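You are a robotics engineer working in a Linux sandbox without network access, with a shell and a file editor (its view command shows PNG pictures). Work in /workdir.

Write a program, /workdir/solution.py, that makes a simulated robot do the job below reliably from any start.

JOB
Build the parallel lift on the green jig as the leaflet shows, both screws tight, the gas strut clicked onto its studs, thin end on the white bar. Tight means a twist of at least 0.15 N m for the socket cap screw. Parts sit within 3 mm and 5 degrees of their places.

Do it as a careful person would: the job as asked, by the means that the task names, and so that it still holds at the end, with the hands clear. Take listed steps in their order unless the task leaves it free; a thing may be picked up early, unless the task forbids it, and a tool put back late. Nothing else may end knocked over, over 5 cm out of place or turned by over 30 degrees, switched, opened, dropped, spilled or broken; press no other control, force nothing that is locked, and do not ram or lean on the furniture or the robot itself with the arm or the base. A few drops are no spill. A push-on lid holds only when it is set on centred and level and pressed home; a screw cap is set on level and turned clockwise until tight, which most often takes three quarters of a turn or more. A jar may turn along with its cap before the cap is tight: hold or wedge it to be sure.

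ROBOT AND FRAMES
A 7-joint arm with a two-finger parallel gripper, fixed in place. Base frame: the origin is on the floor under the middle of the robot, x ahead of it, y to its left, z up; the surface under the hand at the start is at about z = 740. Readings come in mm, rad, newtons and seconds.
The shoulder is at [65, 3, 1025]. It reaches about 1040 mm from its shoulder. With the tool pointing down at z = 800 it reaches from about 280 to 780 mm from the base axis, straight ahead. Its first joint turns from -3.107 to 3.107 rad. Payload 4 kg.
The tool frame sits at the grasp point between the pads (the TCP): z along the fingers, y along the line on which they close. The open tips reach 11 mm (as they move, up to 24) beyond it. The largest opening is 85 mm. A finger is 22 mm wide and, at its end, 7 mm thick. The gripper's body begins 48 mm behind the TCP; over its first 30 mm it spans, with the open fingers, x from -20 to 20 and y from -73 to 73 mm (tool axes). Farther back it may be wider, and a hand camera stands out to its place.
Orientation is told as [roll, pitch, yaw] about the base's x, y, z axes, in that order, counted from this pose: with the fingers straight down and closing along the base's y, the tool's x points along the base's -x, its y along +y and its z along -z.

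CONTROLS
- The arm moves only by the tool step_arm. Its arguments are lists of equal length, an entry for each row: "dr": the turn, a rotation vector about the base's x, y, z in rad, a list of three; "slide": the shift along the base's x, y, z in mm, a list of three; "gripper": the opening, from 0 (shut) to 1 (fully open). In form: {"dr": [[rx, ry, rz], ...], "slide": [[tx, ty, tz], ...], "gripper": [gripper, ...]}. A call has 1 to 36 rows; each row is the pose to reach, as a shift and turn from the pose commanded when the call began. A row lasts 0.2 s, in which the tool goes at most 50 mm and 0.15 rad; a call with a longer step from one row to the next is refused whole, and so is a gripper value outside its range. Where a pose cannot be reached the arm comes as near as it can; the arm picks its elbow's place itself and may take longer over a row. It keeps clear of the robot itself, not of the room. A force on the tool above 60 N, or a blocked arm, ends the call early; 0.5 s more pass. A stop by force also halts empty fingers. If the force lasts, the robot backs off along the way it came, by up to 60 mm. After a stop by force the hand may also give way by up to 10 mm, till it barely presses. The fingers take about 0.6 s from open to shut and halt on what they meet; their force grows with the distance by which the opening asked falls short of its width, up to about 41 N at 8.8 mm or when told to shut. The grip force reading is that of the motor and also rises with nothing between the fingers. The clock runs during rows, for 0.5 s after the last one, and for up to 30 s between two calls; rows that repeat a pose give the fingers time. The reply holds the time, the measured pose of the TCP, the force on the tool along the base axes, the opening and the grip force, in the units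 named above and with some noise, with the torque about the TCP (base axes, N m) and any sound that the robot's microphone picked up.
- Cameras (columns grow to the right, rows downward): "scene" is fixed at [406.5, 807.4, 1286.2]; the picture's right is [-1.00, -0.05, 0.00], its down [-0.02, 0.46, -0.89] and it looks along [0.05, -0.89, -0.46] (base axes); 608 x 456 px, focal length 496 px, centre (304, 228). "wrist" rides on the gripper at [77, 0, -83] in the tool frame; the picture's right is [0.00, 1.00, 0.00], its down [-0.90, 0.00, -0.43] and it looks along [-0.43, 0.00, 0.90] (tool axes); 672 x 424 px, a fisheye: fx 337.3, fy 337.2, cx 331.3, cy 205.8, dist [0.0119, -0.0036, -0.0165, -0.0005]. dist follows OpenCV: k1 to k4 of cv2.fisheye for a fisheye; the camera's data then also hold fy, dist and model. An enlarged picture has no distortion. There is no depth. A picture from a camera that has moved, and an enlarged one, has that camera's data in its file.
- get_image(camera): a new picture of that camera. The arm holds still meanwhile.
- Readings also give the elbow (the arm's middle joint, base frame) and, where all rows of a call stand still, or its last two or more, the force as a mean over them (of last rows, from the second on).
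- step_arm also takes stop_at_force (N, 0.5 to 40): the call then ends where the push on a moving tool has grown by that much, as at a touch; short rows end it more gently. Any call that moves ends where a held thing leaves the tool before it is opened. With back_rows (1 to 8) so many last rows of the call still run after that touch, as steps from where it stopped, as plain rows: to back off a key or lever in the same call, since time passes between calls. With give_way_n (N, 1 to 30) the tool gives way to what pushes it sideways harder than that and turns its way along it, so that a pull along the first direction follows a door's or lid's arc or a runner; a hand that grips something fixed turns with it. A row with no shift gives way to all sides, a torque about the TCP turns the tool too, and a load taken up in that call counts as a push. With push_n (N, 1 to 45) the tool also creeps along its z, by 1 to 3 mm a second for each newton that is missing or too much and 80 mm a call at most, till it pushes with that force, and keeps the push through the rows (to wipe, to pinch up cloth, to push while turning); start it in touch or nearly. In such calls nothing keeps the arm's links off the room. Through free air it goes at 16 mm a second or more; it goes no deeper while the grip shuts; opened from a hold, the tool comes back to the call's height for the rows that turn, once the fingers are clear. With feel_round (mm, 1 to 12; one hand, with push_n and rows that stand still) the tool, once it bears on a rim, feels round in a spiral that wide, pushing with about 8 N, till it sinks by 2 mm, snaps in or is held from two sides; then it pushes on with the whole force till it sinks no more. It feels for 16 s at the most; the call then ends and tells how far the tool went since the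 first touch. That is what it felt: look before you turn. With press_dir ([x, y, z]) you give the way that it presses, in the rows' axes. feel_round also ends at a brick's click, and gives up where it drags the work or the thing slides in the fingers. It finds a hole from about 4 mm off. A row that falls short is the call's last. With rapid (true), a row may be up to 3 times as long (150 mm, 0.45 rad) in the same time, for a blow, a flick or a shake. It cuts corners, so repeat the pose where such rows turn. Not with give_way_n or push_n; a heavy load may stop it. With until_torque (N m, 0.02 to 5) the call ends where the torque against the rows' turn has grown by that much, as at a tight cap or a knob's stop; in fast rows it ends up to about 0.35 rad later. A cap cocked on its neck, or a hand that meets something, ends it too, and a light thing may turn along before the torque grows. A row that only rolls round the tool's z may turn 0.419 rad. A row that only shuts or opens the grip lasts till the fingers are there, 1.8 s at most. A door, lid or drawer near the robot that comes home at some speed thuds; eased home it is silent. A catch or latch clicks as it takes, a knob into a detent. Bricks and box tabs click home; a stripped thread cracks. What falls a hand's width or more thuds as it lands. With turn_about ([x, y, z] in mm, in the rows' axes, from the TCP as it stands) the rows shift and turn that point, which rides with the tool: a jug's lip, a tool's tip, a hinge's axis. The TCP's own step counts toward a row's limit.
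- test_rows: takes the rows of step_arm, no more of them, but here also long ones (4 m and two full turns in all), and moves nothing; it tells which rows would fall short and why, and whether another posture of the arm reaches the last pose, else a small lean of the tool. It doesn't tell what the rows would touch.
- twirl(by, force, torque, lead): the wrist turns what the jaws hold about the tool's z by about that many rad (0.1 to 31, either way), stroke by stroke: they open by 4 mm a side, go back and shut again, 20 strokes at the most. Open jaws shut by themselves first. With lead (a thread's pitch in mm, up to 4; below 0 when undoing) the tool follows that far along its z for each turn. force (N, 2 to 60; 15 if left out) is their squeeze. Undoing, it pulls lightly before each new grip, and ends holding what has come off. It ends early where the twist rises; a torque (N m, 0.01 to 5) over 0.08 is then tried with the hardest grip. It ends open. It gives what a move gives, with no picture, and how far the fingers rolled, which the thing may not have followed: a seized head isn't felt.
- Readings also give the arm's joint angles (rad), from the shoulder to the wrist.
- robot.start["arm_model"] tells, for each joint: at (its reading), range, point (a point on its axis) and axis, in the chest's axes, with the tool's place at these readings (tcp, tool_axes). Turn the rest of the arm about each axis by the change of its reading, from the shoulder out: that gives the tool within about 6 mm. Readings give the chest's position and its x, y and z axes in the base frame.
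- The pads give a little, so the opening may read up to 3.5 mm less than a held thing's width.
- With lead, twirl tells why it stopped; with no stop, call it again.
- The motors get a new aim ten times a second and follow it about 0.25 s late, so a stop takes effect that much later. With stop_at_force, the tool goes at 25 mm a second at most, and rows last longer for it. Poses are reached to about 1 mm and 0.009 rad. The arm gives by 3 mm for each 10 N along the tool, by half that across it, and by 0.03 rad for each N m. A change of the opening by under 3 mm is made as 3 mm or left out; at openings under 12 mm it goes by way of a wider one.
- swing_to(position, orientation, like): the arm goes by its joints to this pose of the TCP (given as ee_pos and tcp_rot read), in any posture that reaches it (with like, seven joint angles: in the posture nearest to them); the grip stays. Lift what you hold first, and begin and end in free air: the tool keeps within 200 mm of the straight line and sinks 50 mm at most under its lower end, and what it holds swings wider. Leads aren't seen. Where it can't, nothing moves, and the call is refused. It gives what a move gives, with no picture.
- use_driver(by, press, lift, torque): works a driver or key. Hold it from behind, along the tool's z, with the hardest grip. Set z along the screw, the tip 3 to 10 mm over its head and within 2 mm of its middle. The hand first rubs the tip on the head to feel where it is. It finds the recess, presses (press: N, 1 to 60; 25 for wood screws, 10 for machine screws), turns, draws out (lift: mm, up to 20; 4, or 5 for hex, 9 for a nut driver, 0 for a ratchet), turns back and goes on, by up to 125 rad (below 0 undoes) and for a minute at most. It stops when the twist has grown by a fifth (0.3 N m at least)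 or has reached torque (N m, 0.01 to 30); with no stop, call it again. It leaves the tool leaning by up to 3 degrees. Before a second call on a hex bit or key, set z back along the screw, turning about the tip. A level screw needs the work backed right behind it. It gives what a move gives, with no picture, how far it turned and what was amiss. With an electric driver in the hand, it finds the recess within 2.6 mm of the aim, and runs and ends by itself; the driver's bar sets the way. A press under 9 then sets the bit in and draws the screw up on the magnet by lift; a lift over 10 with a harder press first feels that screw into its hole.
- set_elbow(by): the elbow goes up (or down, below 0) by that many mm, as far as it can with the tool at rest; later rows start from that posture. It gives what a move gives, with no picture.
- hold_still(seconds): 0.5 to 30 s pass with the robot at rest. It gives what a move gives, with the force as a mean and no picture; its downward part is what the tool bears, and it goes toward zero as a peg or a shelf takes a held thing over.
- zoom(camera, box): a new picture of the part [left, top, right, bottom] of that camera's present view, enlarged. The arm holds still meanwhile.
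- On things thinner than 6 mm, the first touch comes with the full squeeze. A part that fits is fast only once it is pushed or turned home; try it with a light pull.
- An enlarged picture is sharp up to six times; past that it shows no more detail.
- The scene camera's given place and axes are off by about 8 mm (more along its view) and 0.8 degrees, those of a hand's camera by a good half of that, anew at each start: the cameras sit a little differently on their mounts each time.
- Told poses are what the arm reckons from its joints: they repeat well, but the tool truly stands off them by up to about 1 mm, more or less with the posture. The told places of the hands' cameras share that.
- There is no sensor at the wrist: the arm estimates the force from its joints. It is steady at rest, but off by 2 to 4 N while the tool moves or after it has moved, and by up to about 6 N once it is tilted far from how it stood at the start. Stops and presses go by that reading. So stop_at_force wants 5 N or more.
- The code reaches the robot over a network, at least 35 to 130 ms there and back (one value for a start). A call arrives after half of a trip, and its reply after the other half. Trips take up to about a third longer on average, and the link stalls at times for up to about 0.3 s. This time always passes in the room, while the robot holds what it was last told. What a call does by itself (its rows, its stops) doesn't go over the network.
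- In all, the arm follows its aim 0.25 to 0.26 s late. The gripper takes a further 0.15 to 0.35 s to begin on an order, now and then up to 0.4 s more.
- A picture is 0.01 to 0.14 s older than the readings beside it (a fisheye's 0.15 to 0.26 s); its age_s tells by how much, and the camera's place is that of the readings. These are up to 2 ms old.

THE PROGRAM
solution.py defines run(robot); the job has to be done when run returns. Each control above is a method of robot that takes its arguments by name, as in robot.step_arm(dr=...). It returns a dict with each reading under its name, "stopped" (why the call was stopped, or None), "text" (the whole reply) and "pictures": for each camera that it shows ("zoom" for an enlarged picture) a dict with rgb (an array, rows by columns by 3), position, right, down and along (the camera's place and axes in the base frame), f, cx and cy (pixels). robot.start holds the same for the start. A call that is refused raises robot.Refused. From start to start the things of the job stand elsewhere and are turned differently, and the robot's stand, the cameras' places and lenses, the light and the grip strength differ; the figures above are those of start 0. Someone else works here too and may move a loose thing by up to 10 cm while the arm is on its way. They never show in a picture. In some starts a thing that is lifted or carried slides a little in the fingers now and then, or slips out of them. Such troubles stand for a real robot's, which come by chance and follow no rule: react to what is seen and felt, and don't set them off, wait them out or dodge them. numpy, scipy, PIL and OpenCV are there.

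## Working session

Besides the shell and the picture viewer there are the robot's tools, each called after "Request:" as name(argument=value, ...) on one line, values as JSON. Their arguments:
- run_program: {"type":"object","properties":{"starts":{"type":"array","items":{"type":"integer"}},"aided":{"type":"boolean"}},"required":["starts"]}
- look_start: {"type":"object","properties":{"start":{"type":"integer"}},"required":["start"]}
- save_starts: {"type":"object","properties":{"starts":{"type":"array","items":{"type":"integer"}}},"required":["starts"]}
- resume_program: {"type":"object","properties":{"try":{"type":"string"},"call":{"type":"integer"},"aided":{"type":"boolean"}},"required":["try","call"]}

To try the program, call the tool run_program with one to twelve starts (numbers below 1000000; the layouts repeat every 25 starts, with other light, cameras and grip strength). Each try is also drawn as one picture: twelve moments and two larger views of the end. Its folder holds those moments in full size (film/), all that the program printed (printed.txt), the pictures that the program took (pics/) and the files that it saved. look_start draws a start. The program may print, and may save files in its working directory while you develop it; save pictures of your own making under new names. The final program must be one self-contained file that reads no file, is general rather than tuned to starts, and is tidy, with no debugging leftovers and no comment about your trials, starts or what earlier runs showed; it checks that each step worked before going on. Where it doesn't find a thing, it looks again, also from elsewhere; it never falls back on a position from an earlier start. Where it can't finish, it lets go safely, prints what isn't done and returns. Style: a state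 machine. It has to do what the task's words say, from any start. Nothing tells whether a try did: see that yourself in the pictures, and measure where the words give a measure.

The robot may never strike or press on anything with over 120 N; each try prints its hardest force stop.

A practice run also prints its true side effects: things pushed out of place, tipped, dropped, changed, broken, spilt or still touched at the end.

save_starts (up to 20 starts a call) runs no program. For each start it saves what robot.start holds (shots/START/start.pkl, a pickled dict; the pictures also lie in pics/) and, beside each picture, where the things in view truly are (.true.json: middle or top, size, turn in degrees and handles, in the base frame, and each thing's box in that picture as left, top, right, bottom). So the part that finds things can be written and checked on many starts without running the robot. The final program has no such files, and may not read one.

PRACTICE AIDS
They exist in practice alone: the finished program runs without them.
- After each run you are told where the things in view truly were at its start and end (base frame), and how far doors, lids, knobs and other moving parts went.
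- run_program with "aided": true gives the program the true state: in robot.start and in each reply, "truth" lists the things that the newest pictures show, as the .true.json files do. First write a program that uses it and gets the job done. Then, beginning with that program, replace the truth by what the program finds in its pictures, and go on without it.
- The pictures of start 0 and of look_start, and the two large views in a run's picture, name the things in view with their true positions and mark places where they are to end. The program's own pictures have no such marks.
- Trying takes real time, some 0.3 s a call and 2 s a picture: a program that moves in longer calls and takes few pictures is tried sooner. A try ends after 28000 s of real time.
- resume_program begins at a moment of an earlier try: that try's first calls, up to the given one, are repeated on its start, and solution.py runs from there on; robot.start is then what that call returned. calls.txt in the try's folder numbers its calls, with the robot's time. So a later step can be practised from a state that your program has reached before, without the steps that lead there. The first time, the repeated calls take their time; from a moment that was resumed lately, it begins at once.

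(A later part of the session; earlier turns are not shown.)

Request:
run_program(starts=[125,126,127,180])

```text
start 125: the program ran to its end; ended at 1507 s after 866 calls; force stops 0; side effects: none; picture: runs/060_start125/film.png
truly, at the start (base frame, mm): ground pivot dowel middle [428.0, 203.0, 769.0], turned -86.0 degrees; flanged bush middle [686.0, -3.0, 753.0], turned -159.0 degrees; ground pivot dowel middle [432.0, 153.0, 769.0], turned -86.0 degrees; flanged bush middle [401.0, 275.0, 753.0], turned 113.0 degrees; ground pivot dowel middle [435.0, 103.0, 769.0], turned -86.0 degrees; flanged bush middle [378.0, -45.0, 753.0], turned -4.0 degrees; ground pivot dowel middle [439.0, 53.0, 769.0], turned -86.0 degrees; flanged bush middle [419.0, -20.0, 753.0], turned 174.0 degrees; plain lift bar middle [418.0, -200.0, 750.0], turned -90.0 degrees; studded lift bar middle [696.0, 156.0, 760.0], turned 54.0 degrees; lift side plate middle [572.0, -500.0, 760.0], turned -14.0 degrees; lift side plate middle [642.0, -518.0, 760.0], turned -14.0 degrees; socket cap screw middle [380.0, -375.0, 745.0], turned 148.0 degrees; socket cap screw middle [436.0, -399.0, 745.0], turned -163.0 degrees; short gas strut middle [612.0, -373.0, 749.0], turned 0.0 degrees; pin and bush board middle [461.0, 130.0, 747.0], turned -86.0 degrees
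truly, at the end (base frame, mm): ground pivot dowel middle [588.0, -76.0, 773.0], turned -108.0 degrees; ground pivot dowel middle [678.0, -75.0, 773.0], turned -107.0 degrees; ground pivot dowel middle [602.0, -324.0, 773.0], turned -130.0 degrees; ground pivot dowel middle [512.0, -324.0, 773.0], turned -131.0 degrees; plain lift bar middle [550.0, -200.0, 770.0], turned -107.0 degrees; studded lift bar middle [640.0, -200.0, 780.0], turned -107.0 degrees; lift side plate middle [633.0, -75.0, 790.0], turned 91.0 degrees; lift side plate middle [557.0, -324.0, 790.0], turned 90.0 degrees; socket cap screw middle [557.0, -324.0, 788.0], turned 43.0 degrees; socket cap screw middle [633.0, -76.0, 788.0], turned 114.0 degrees; short gas strut middle [618.0, -195.0, 800.0], turned -90.0 degrees; pin and bush board middle [461.0, 131.0, 747.0], turned -86.0 degrees
take: the bush has been moved
The lift is built.

start 126: the program ran to its end; ended at 1840 s after 1016 calls; force stops 0; side effects: none; picture: runs/060_start126/film.png
truly, at the start (base frame, mm): ground pivot dowel middle [519.0, 307.0, 769.0], turned -92.0 degrees; flanged bush middle [783.0, 242.0, 753.0], turned 157.0 degrees; ground pivot dowel middle [517.0, 257.0, 769.0], turned -92.0 degrees; flanged bush middle [580.0, 413.0, 753.0], turned -53.0 degrees; ground pivot dowel middle [515.0, 207.0, 769.0], turned -92.0 degrees; flanged bush middle [473.0, 13.0, 753.0], turned -55.0 degrees; ground pivot dowel middle [513.0, 157.0, 769.0], turned -92.0 degrees; flanged bush middle [519.0, 49.0, 753.0], turned 106.0 degrees; plain lift bar middle [527.0, -137.0, 750.0], turned -87.0 degrees; studded lift bar middle [666.0, 246.0, 760.0], turned 85.0 degrees; lift side plate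 middle [637.0, -389.0, 760.0], turned -17.0 degrees; lift side plate middle [705.0, -410.0, 760.0], turned -17.0 degrees; socket cap screw middle [477.0, -352.0, 745.0], turned 159.0 degrees; socket cap screw middle [576.0, -261.0, 745.0], turned -167.0 degrees; short gas strut middle [926.0, -416.0, 749.0], turned -63.0 degrees; pin and bush board middle [544.0, 231.0, 747.0], turned -92.0 degrees
truly, at the end (base frame, mm): ground pivot dowel middle [612.0, -225.0, 773.0], turned -137.0 degrees; ground pivot dowel middle [778.0, 24.0, 773.0], turned -123.0 degrees; ground pivot dowel middle [688.0, 24.0, 773.0], turned -115.0 degrees; ground pivot dowel middle [702.0, -225.0, 773.0], turned -138.0 degrees; plain lift bar middle [650.0, -100.0, 770.0], turned 73.0 degrees; studded lift bar middle [740.0, -100.0, 780.0], turned -107.0 degrees; lift side plate middle [733.0, 24.0, 790.0], turned 90.0 degrees; lift side plate middle [657.0, -225.0, 790.0], turned 90.0 degrees; socket cap screw middle [733.0, 24.0, 788.0], turned 119.0 degrees; socket cap screw middle [657.0, -224.0, 788.0], turned -125.0 degrees; short gas strut middle [718.0, -95.0, 800.0], turned -90.0 degrees; pin and bush board middle [544.0, 229.0, 747.0], turned -92.0 degrees
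aim: the arm did not get where it was sent (stopped in row 3: the held thing left the tool; the commanded pose is now the measured one)
aim: the arm did not get where it was sent (stopped in row 1: the held thing left the tool; the commanded pose is now the measured one)
lay_down: the arm did not get where it was sent (stopped in row 24: the held thing left the tool; the commanded pose is now the measured one)
The lift is built.

start 127: the program ran to its end; ended at 1407 s after 850 calls; force stops 0; side effects: none; picture: runs/060_start127/film.png
truly, at the start (base frame, mm): ground pivot dowel middle [487.0, 249.0, 769.0], turned -60.0 degrees; flanged bush middle [401.0, 364.0, 753.0], turned -65.0 degrees; ground pivot dowel middle [512.0, 205.0, 769.0], turned -60.0 degrees; flanged bush middle [634.0, 364.0, 753.0], turned 135.0 degrees; ground pivot dowel middle [537.0, 162.0, 769.0], turned -60.0 degrees; flanged bush middle [465.0, -75.0, 753.0], turned 179.0 degrees; ground pivot dowel middle [561.0, 119.0, 769.0], turned -60.0 degrees; flanged bush middle [367.0, 246.0, 753.0], turned -124.0 degrees; plain lift bar middle [407.0, -212.0, 750.0], turned -91.0 degrees; studded lift bar middle [519.0, 39.0, 760.0], turned -177.0 degrees; lift side plate middle [537.0, -423.0, 760.0], turned -22.0 degrees; lift side plate middle [604.0, -450.0, 760.0], turned -22.0 degrees; socket cap screw middle [398.0, -423.0, 745.0], turned 143.0 degrees; socket cap screw middle [371.0, -512.0, 745.0], turned -38.0 degrees; short gas strut middle [724.0, -481.0, 749.0], turned -59.0 degrees; pin and bush board middle [549.0, 198.0, 747.0], turned -60.0 degrees
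truly, at the end (base frame, mm): ground pivot dowel middle [602.0, -275.0, 773.0], turned -104.0 degrees; ground pivot dowel middle [678.0, -26.0, 773.0], turned -82.0 degrees; ground pivot dowel middle [588.0, -26.0, 773.0], turned -82.0 degrees; ground pivot dowel middle [512.0, -275.0, 773.0], turned -104.0 degrees; plain lift bar middle [550.0, -150.0, 770.0], turned -107.0 degrees; studded lift bar middle [640.0, -150.0, 780.0], turned -107.0 degrees; lift side plate middle [632.0, -26.0, 790.0], turned 90.0 degrees; lift side plate middle [557.0, -275.0, 790.0], turned 90.0 degrees; socket cap screw middle [557.0, -274.0, 788.0], turned -153.0 degrees; socket cap screw middle [633.0, -26.0, 788.0], turned 92.0 degrees; short gas strut middle [618.0, -145.0, 800.0], turned -90.0 degrees; pin and bush board middle [548.0, 195.0, 747.0], turned -60.0 degrees
The lift is built.

start 180: the program ran to its end; ended at 1571 s after 883 calls; force stops 0; side effects: none; picture: runs/060_start180/film.png
truly, at the start (base frame, mm): ground pivot dowel middle [412.0, 359.0, 769.0], turned -83.0 degrees; flanged bush middle [657.0, 138.0, 753.0], turned -97.0 degrees; ground pivot dowel middle [418.0, 309.0, 769.0], turned -83.0 degrees; flanged bush middle [437.0, 138.0, 753.0], turned -170.0 degrees; ground pivot dowel middle [424.0, 259.0, 769.0], turned -83.0 degrees; flanged bush middle [398.0, 80.0, 753.0], turned -18.0 degrees; ground pivot dowel middle [430.0, 210.0, 769.0], turned -83.0 degrees; flanged bush middle [731.0, -98.0, 753.0], turned 162.0 degrees; plain lift bar middle [430.0, -133.0, 750.0], turned -93.0 degrees; studded lift bar middle [579.0, 236.0, 760.0], turned -97.0 degrees; lift side plate middle [586.0, -407.0, 760.0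], turned -21.0 degrees; lift side plate middle [653.0, -432.0, 760.0], turned -21.0 degrees; socket cap screw middle [504.0, -416.0, 745.0], turned 109.0 degrees; socket cap screw middle [761.0, -293.0, 745.0], turned -6.0 degrees; short gas strut middle [831.0, -414.0, 749.0], turned 74.0 degrees; pin and bush board middle [449.0, 288.0, 747.0], turned -83.0 degrees
truly, at the end (base frame, mm): ground pivot dowel middle [678.0, 24.0, 773.0], turned -128.0 degrees; ground pivot dowel middle [588.0, 24.0, 773.0], turned -128.0 degrees; ground pivot dowel middle [512.0, -224.0, 773.0], turned -150.0 degrees; ground pivot dowel middle [602.0, -224.0, 773.0], turned -127.0 degrees; plain lift bar middle [550.0, -100.0, 770.0], turned 73.0 degrees; studded lift bar middle [640.0, -100.0, 780.0], turned -107.0 degrees; lift side plate middle [633.0, 24.0, 790.0], turned 91.0 degrees; lift side plate middle [556.0, -224.0, 790.0], turned 90.0 degrees; socket cap screw middle [633.0, 24.0, 788.0], turned 110.0 degrees; socket cap screw middle [557.0, -224.0, 788.0], turned -133.0 degrees; short gas strut middle [618.0, -95.0, 800.0], turned -90.0 degrees
The lift is built.
```

View /workdir/runs/060_start126/film.png

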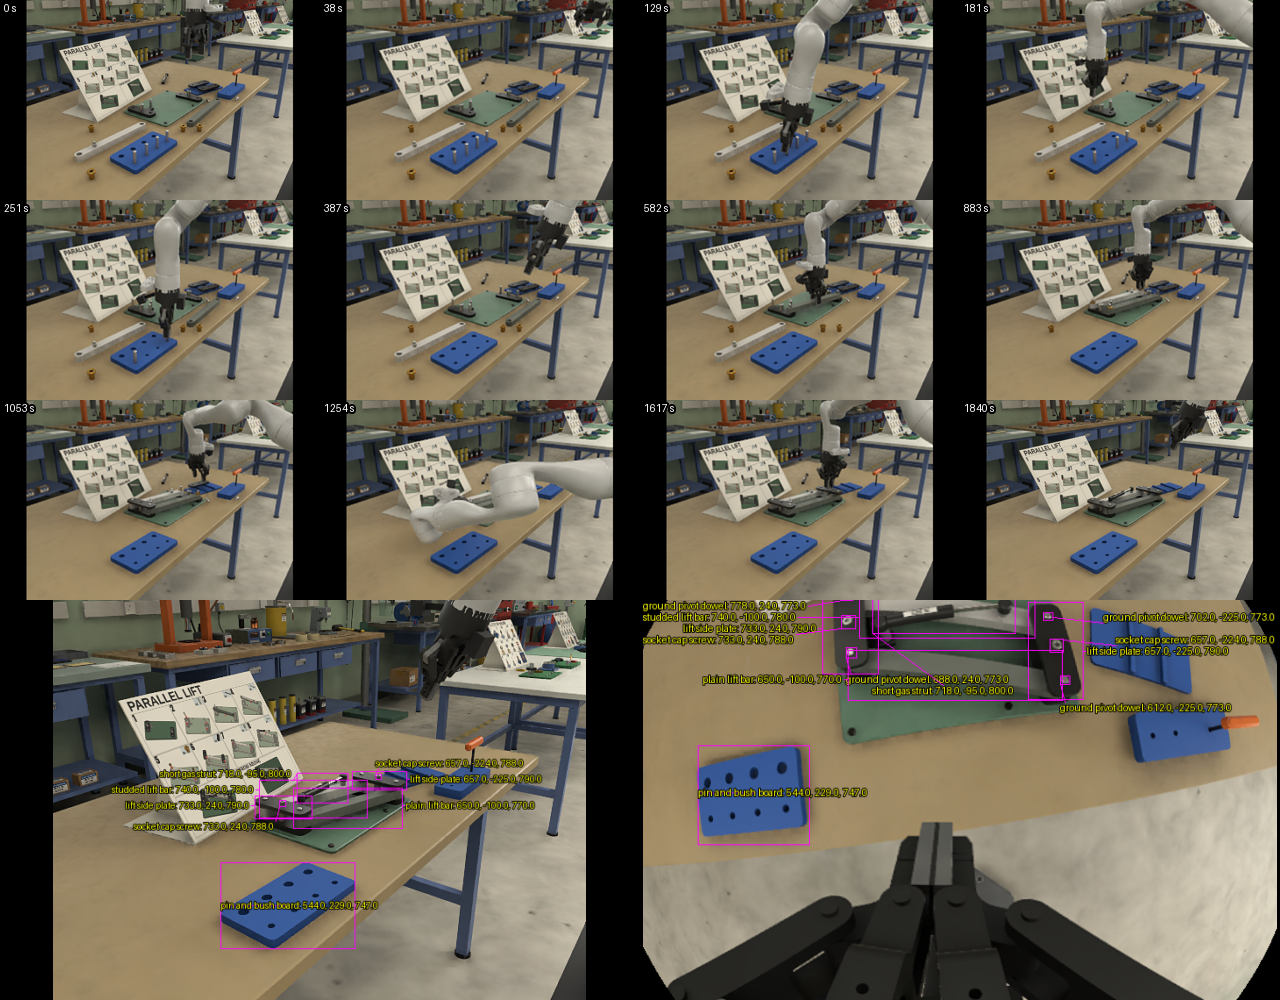

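View /workdir/runs/060_start180/film.png

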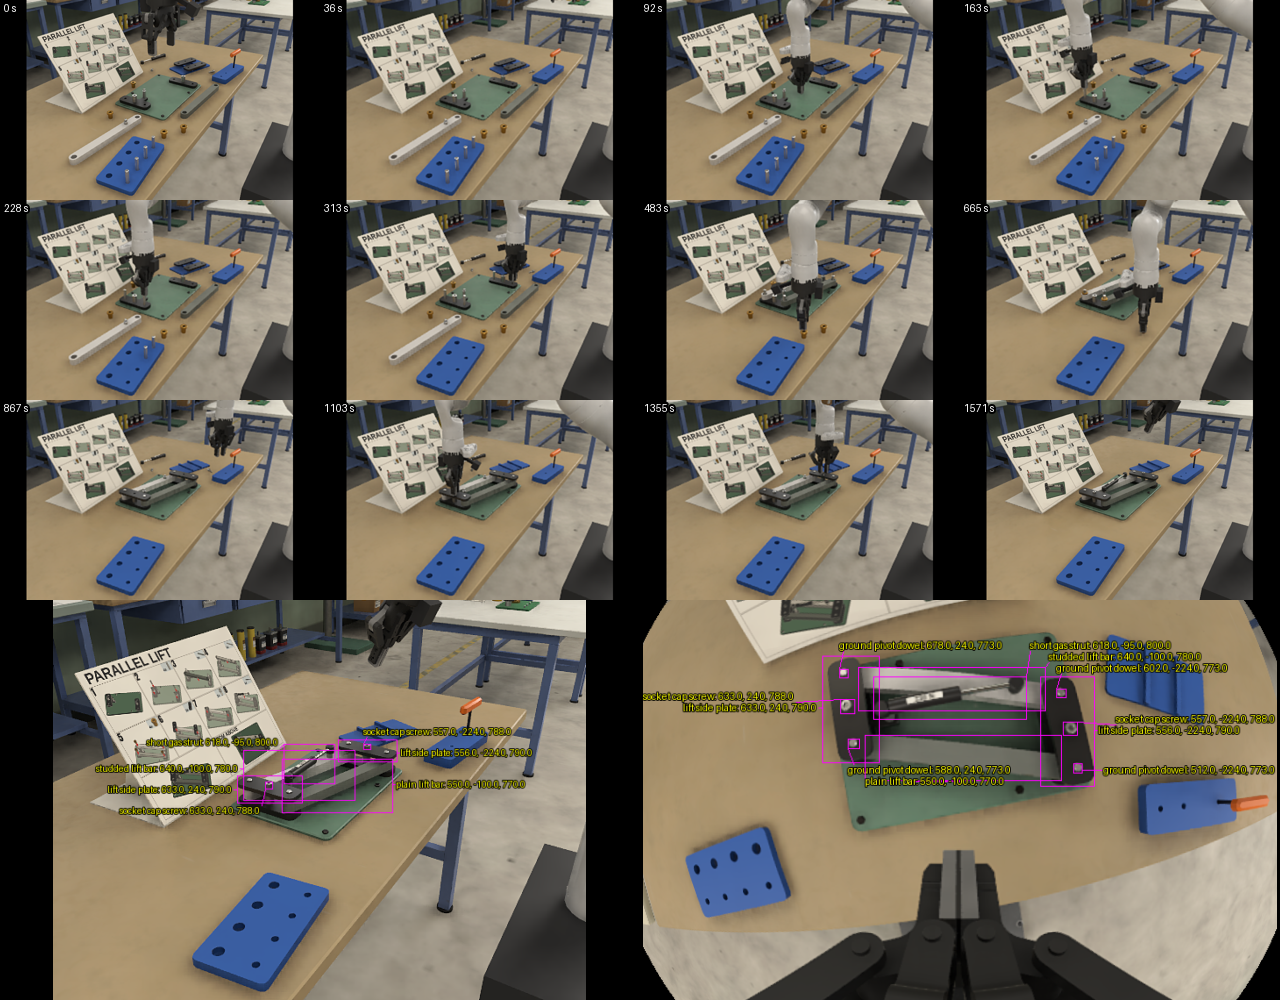

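```bash
cd /workdir; diff solution.py /tmp/final_v4.py && echo same; head -c 900 runs/060_start126/calls.txt; echo; for d in runs/059_* runs/060_*; do echo == $d; grep -n twirl $d/calls.txt | cut -c1-200; done; grep -n "twirl" -B12 -A28 solution.py | sed -n 1,140p
```

```text
same
1 8.7 s swing_to
2 12.4 s step_arm
3 12.5 s zoom
4 15.2 s step_arm
5 15.2 s zoom
6 17.9 s step_arm
7 17.9 s zoom
8 20.6 s step_arm
9 20.6 s zoom
10 23.3 s step_arm
11 23.4 s zoom
12 26.2 s step_arm
13 26.2 s zoom
14 29.1 s step_arm
15 29.1 s zoom
16 32.0 s step_arm
17 32.0 s zoom
18 34.9 s step_arm
19 35.0 s zoom
20 37.8 s step_arm
21 37.9 s zoom
22 51.9 s step_arm
23 51.9 s zoom
24 55.6 s step_arm
25 55.7 s zoom
26 58.2 s step_arm
27 58.3 s zoom
28 62.8 s step_arm
29 62.9 s zoom
30 67.8 s step_arm
31 67.9 s zoom
32 72.1 s step_arm
33 72.2 s zoom
34 79.3 s step_arm
35 79.4 s zoom
36 89.5 s step_arm
37 90.2 s step_arm
38 91.0 s step_arm
39 91.8 s step_arm
40 92.6 s step_arm
41 93.4 s step_arm
42 94.2 s step_arm
43 95.0 s step_arm
44 95.8 s step_arm
45 122.1 s step_arm
46 122.2 s zoom
47 124.4 s step_arm
48 124.5 s zoom
49 126.2 s step_arm
50 129.2 s step_arm
51 130.8 s step_arm
52 131.6 s
== runs/059_start120
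726:726 987.8 s twirl
727:727 1058.9 s twirl
728:728 1097.3 s twirl
792:792 1263.1 s twirl
793:793 1334.1 s twirl
794:794 1372.6 s twirl
== runs/059_start121
664:664 891.3 s twirl
665:665 961.4 s twirl
666:666 1000.4 s twirl
713:713 1138.8 s twirl
714:714 1209.7 s twirl
715:715 1248.0 s twirl
== runs/059_start122
707:707 998.8 s twirl
708:708 1068.9 s twirl
709:709 1107.6 s twirl
772:772 1276.2 s twirl
773:773 1346.3 s twirl
774:774 1384.8 s twirl
== runs/059_start123
739:739 1007.5 s twirl
740:740 1077.6 s twirl
741:741 1143.4 s twirl
806:806 1301.1 s twirl
807:807 1371.3 s twirl
808:808 1412.1 s twirl
== runs/059_start124
801:801 1193.4 s twirl
802:802 1263.6 s twirl
803:803 1311.8 s twirl
853:853 1453.2 s twirl
854:854 1523.5 s twirl
855:855 1571.0 s twirl
== runs/059_start219
719:719 964.2 s twirl
720:720 1034.8 s twirl
721:721 1082.0 s twirl
790:790 1245.2 s twirl
791:791 1315.4 s twirl
792:792 1353.9 s twirl
== runs/060_start125
722:722 1016.2 s twirl
723:723 1086.3 s twirl
724:724 1142.3 s twirl
725:725 1156.6 s twirl
771:771 1287.3 s twirl
772:772 1357.6 s twirl
773:773 1405.0 s twirl
== runs/060_start126
851:851 1329.3 s twirl
852:852 1400.7 s twirl
853:853 1450.2 s twirl
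921:921 1616.7 s twirl
922:922 1687.1 s twirl
923:923 1734.6 s twirl
== runs/060_start127
694:694 920.5 s twirl
695:695 990.9 s twirl
696:696 1029.5 s twirl
764:764 1194.8 s twirl
765:765 1265.6 s twirl
766:766 1313.4 s twirl
== runs/060_start180
720:720 972.7 s twirl
721:721 1042.9 s twirl
722:722 1103.0 s twirl
723:723 1157.9 s twirl
767:767 1284.8 s twirl
768:768 1355.0 s twirl
769:769 1410.4 s twirl
2329-        head = apply(slot.pose, EZ * (21.5 + np.clip(slot.proud, 0, 8)))
2330-        tool = self.planner.poke(head, 0, 26)
2331-        hand.asked_opening = 40
2332-        self.travel(raised(tool, 14))
2333-        hand.settle(raised(tool, 14))
2334-        try:
2335-            self.reach_down(tool)
2336-        except Trouble:
2337-            self.vacate(slot)
2338-            raise
2339-        twists = []
2340-        for _ in range(8):
2341:            reply = self.robot.twirl(by=25, force=15, torque=SCREW_TORQUE, lead=SCREW_LEAD)
2342-            stop = hand.note(reply)["stopped"]
2343-            if stop:
2344-                told = re.search(r"at about ([0-9.]+) N m", stop)
2345-                twists.append(float(told[1]) if told else SCREW_TORQUE * ("torque asked" in stop))
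2346-                if not told or len(twists) == 3:
2347-                    break
2348-        gone = hand.opening < 6
2349-        hand.grip(26)
2350-        hand.lift(15)
2351-        hand.go(raised(tool, 14))
2352-        if gone:
2353-            self.vacate(slot)
2354-            raise Trouble("the %s does not stand in its hole" % slot.name)
2355-        proud = self.push_down(apply(slot.pose, EZ * 28), 5, 0, 12, 8)
2356-        if max(twists, default=0) < LEAST_TORQUE and abs(proud) < 2:
2357-            slot.proud = 0.0
2358-            raise Trouble("the %s is not tight" % slot.name)
2359-        return self.judge(proud)
2360-
2361-    def click_on(self):
2362-        slot = self.slot
2363-        prouds = [self.push_down(apply(slot.pose, [side * STRUT_SOCKET, 0, 15.3]), 7, 0,
2364-                                 max(slot.proud + 4, 6), FIRM_PUSH, 5) for side in (-1, 1)]
2365-        clicked = any("snap" in sound or "click" in sound for sound in self.hand.sounds)
2366-        return self.judge(max(prouds, key=abs), clicked)
2367-
2368-    # ----- states: ending, and getting out of trouble -----
2369-
```

```bash
cd /workdir; grep -n "^LEAST_TORQUE\|^SCREW_TORQUE" solution.py; grep -n "def judge" -A32 solution.py; sed -n 2368,2397p solution.py; grep -n "def run" -A6 solution.py; for d in runs/059_start124 runs/060_start126; do echo == $d; grep -vE "^[0-9]+ [0-9.]+ s (step_arm|zoom|swing_to|twirl|get_image|test_rows|hold_still|set_elbow)$" $d/calls.txt | head -20; ls $d/pics | wc -l; ls $d/pics | head -4; done; grep -nE "open\(|pickle|truth|import " solution.py; grep -niE "#.*(trial|earlier run|start [0-9]|layout|debug)" solution.py
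```

```text
1698:SCREW_TORQUE, LEAST_TORQUE, SCREW_LEAD, IN_THREAD = 0.25, 0.18, 1.25, 10.0
1926:    def judge(self, proud, fast=True):
1927-        """Ends the work on a slot by the height at which its part has been felt.
1928-
1929-        A part that is not home is worked on once more, and after that taken up and set in anew.
1930-        """
1931-        slot = self.slot
1932-        slot.tries += 1
1933-        if abs(proud) < SEATED and fast:
1934-            slot.done, self.troubles = True, 0
1935-            return self.choose
1936-        slot.proud, missing = proud, proud <= -SEATED
1937-        if missing or slot.tries % 2 == 0:
1938-            self.vacate(slot)
1939-            if not missing:
1940-                self.planner.things.append(Thing(slot.shape, raised(slot.pose, proud)))
1941-                return self.choose
1942-        raise Trouble("the %s is not home (%.1f mm off its height)" % (slot.name, proud))
1943-
1944-    # ----- states: getting to know the table -----
1945-
1946-    def wake(self):
1947-        """Brings the arm into the posture with its elbow upright, high over the table."""
1948-        for radius, height, azimuth in itertools.product(
1949-                (500, 430), (1220, 1160), (0, self.hand.azimuth(self.hand.place))):
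1950-            try:
1951-                self.hand.swing(self.eye.overlook(radius, azimuth, height, 0.44))
1952-                return self.survey
1953-            except self.robot.Refused:
1954-                continue
1955-        self.hand.go(self.eye.overlook(500, 0, 1220, 0.44))
1956-        return self.survey
1957-
1958-    def survey(self):
    # ----- states: ending, and getting out of trouble -----

    def recover(self):
        """Gets clear; a part still held is tried again or put away, else all is seen anew."""
        self.last_held_at = self.hand.place
        if self.load and not self.holds():
            self.load = None
        self.rise()
        self.hand.raise_elbow()
        if self.load:
            return self.aim if self.move.final and self.troubles in (1, 4) else self.put_away
        return self.survey if self.troubles < MOST_TROUBLES else self.give_up

    def withdraw(self):
        self.travel(self.eye.overlook(450, self.hand.azimuth(self.jig.centre), 1150, 0.44))
        print("The lift is built.")

    def give_up(self):
            if self.load:
                lowest = self.planner.lowest(self.hand.pose, self.hand.opening, self.load)
                self.hand.feel(raised(self.hand.pose, self.planner.floor - lowest))
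                self.let_go()
            self.rise()
        print("Not done: " + (", ".join(slot.name for slot in self.slots if not slot.done)
                              if self.slots else "all of it, for the jig was not found"))


def run(robot):
    Job(robot).run()
1774:    def run(self):
1775-        state = self.wake
1776-        while state:
1777-            try:
1778-                state = state()
1779-            except Exception as trouble:
1780-                print("%s: %s" % (state.__name__, trouble))
--
2396:def run(robot):
2397-    Job(robot).run()
== runs/059_start124
236
000_scene.json
000_scene.png
000_wrist.json
000_wrist.png
== runs/060_start126
276
000_scene.json
000_scene.png
000_wrist.json
000_wrist.png
5:import contextlib
6:import functools
7:import itertools
8:import re
10:import cv2
11:import numpy as np
12:from scipy import ndimage
13:from scipy.optimize import least_squares
14:from scipy.spatial.transform import Rotation
```

```bash
cd /workdir; grep -n "left the tool\|did not get where" -B8 -A8 solution.py | sed -n 1,90p
```

```text
534-                return False
535-            if not is_near(self.pose, chunk[-1], 6.0, 0.06):
536-                return False
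537-        return True
538-
539-    def go(self, *stations, stride=45.0):
540-        """Moves through free air by way of the given poses."""
541-        if not self.follow(self.route(*stations, stride=stride)):
542:            raise Trouble("the arm did not get where it was sent (%s)" % self.reply["stopped"])
543-
544-    def feel(self, tool, force=8.0):
545-        """Moves slowly to a pose; tells whether it got there without touching anything."""
546-        return self.follow(self.way(self.pose, tool, 4.0), stop_at_force=force)
547-
548-    def settle(self, tool, within=0.45, tries=4):
549-        """Works off the small error that is left after a move."""
550-        for _ in range(tries):
```

```bash
cd /workdir; grep -n "SEATED" solution.py | head -3; for d in runs/059_start124 runs/060_start126; do echo == $d; ls $d/film; awk '{if(prev!=""&&$2-prev>18&&$4!="twirl")print $0, "gap", $2-prev; prev=$2}' $d/calls.txt | head -30; done; cat mont.py
```

```text
1696:SEATED, BUSH_FIT, NUDGE_DEPTH = 1.8, 17.8, 3.5
1933:        if abs(proud) < SEATED and fast:
1936:        slot.proud, missing = proud, proud <= -SEATED
== runs/059_start124
00_0s.png
01_37s.png
02_126s.png
03_177s.png
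04_245s.png
05_360s.png
06_566s.png
07_778s.png
08_964s.png
09_1129s.png
10_1453s.png
11_1668s.png
45 118.6 s step_arm gap 25.4
179 305.0 s set_elbow gap 31
709 996.4 s step_arm gap 24.6
== runs/060_start126
00_0s.png
01_38s.png
02_129s.png
03_181s.png
04_251s.png
05_387s.png
06_582s.png
07_883s.png
08_1053s.png
09_1254s.png
10_1617s.png
11_1840s.png
45 122.1 s step_arm gap 26.3
295 430.3 s step_arm gap 23.3
336 522.9 s step_arm gap 23.8
733 1029.7 s step_arm gap 26.2
735 1053.3 s step_arm gap 23.5
763 1125.9 s step_arm gap 27.3
import sys
from PIL import Image, ImageDraw
def mont(files,out,cols=3,scale=1.0,crop=None):
    ims=[Image.open(f).convert('RGB') for f in files]
    if crop: ims=[i.crop(crop) for i in ims]
    ims=[i.resize((int(i.width*scale),int(i.height*scale)),Image.LANCZOS) for i in ims]
    w=max(i.width for i in ims);h=max(i.height for i in ims)
    rows=(len(ims)+cols-1)//cols
    M=Image.new('RGB',(w*cols,h*rows))
    for k,i in enumerate(ims):
        M.paste(i,((k%cols)*w,(k//cols)*h)); ImageDraw.Draw(M).text(((k%cols)*w+3,(k//cols)*h+3),files[k][-34:],fill=(255,0,255))
    M.save(out)
if __name__=='__main__':
    mont(sys.argv[4:],sys.argv[1],int(sys.argv[2]),float(sys.argv[3]))
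```

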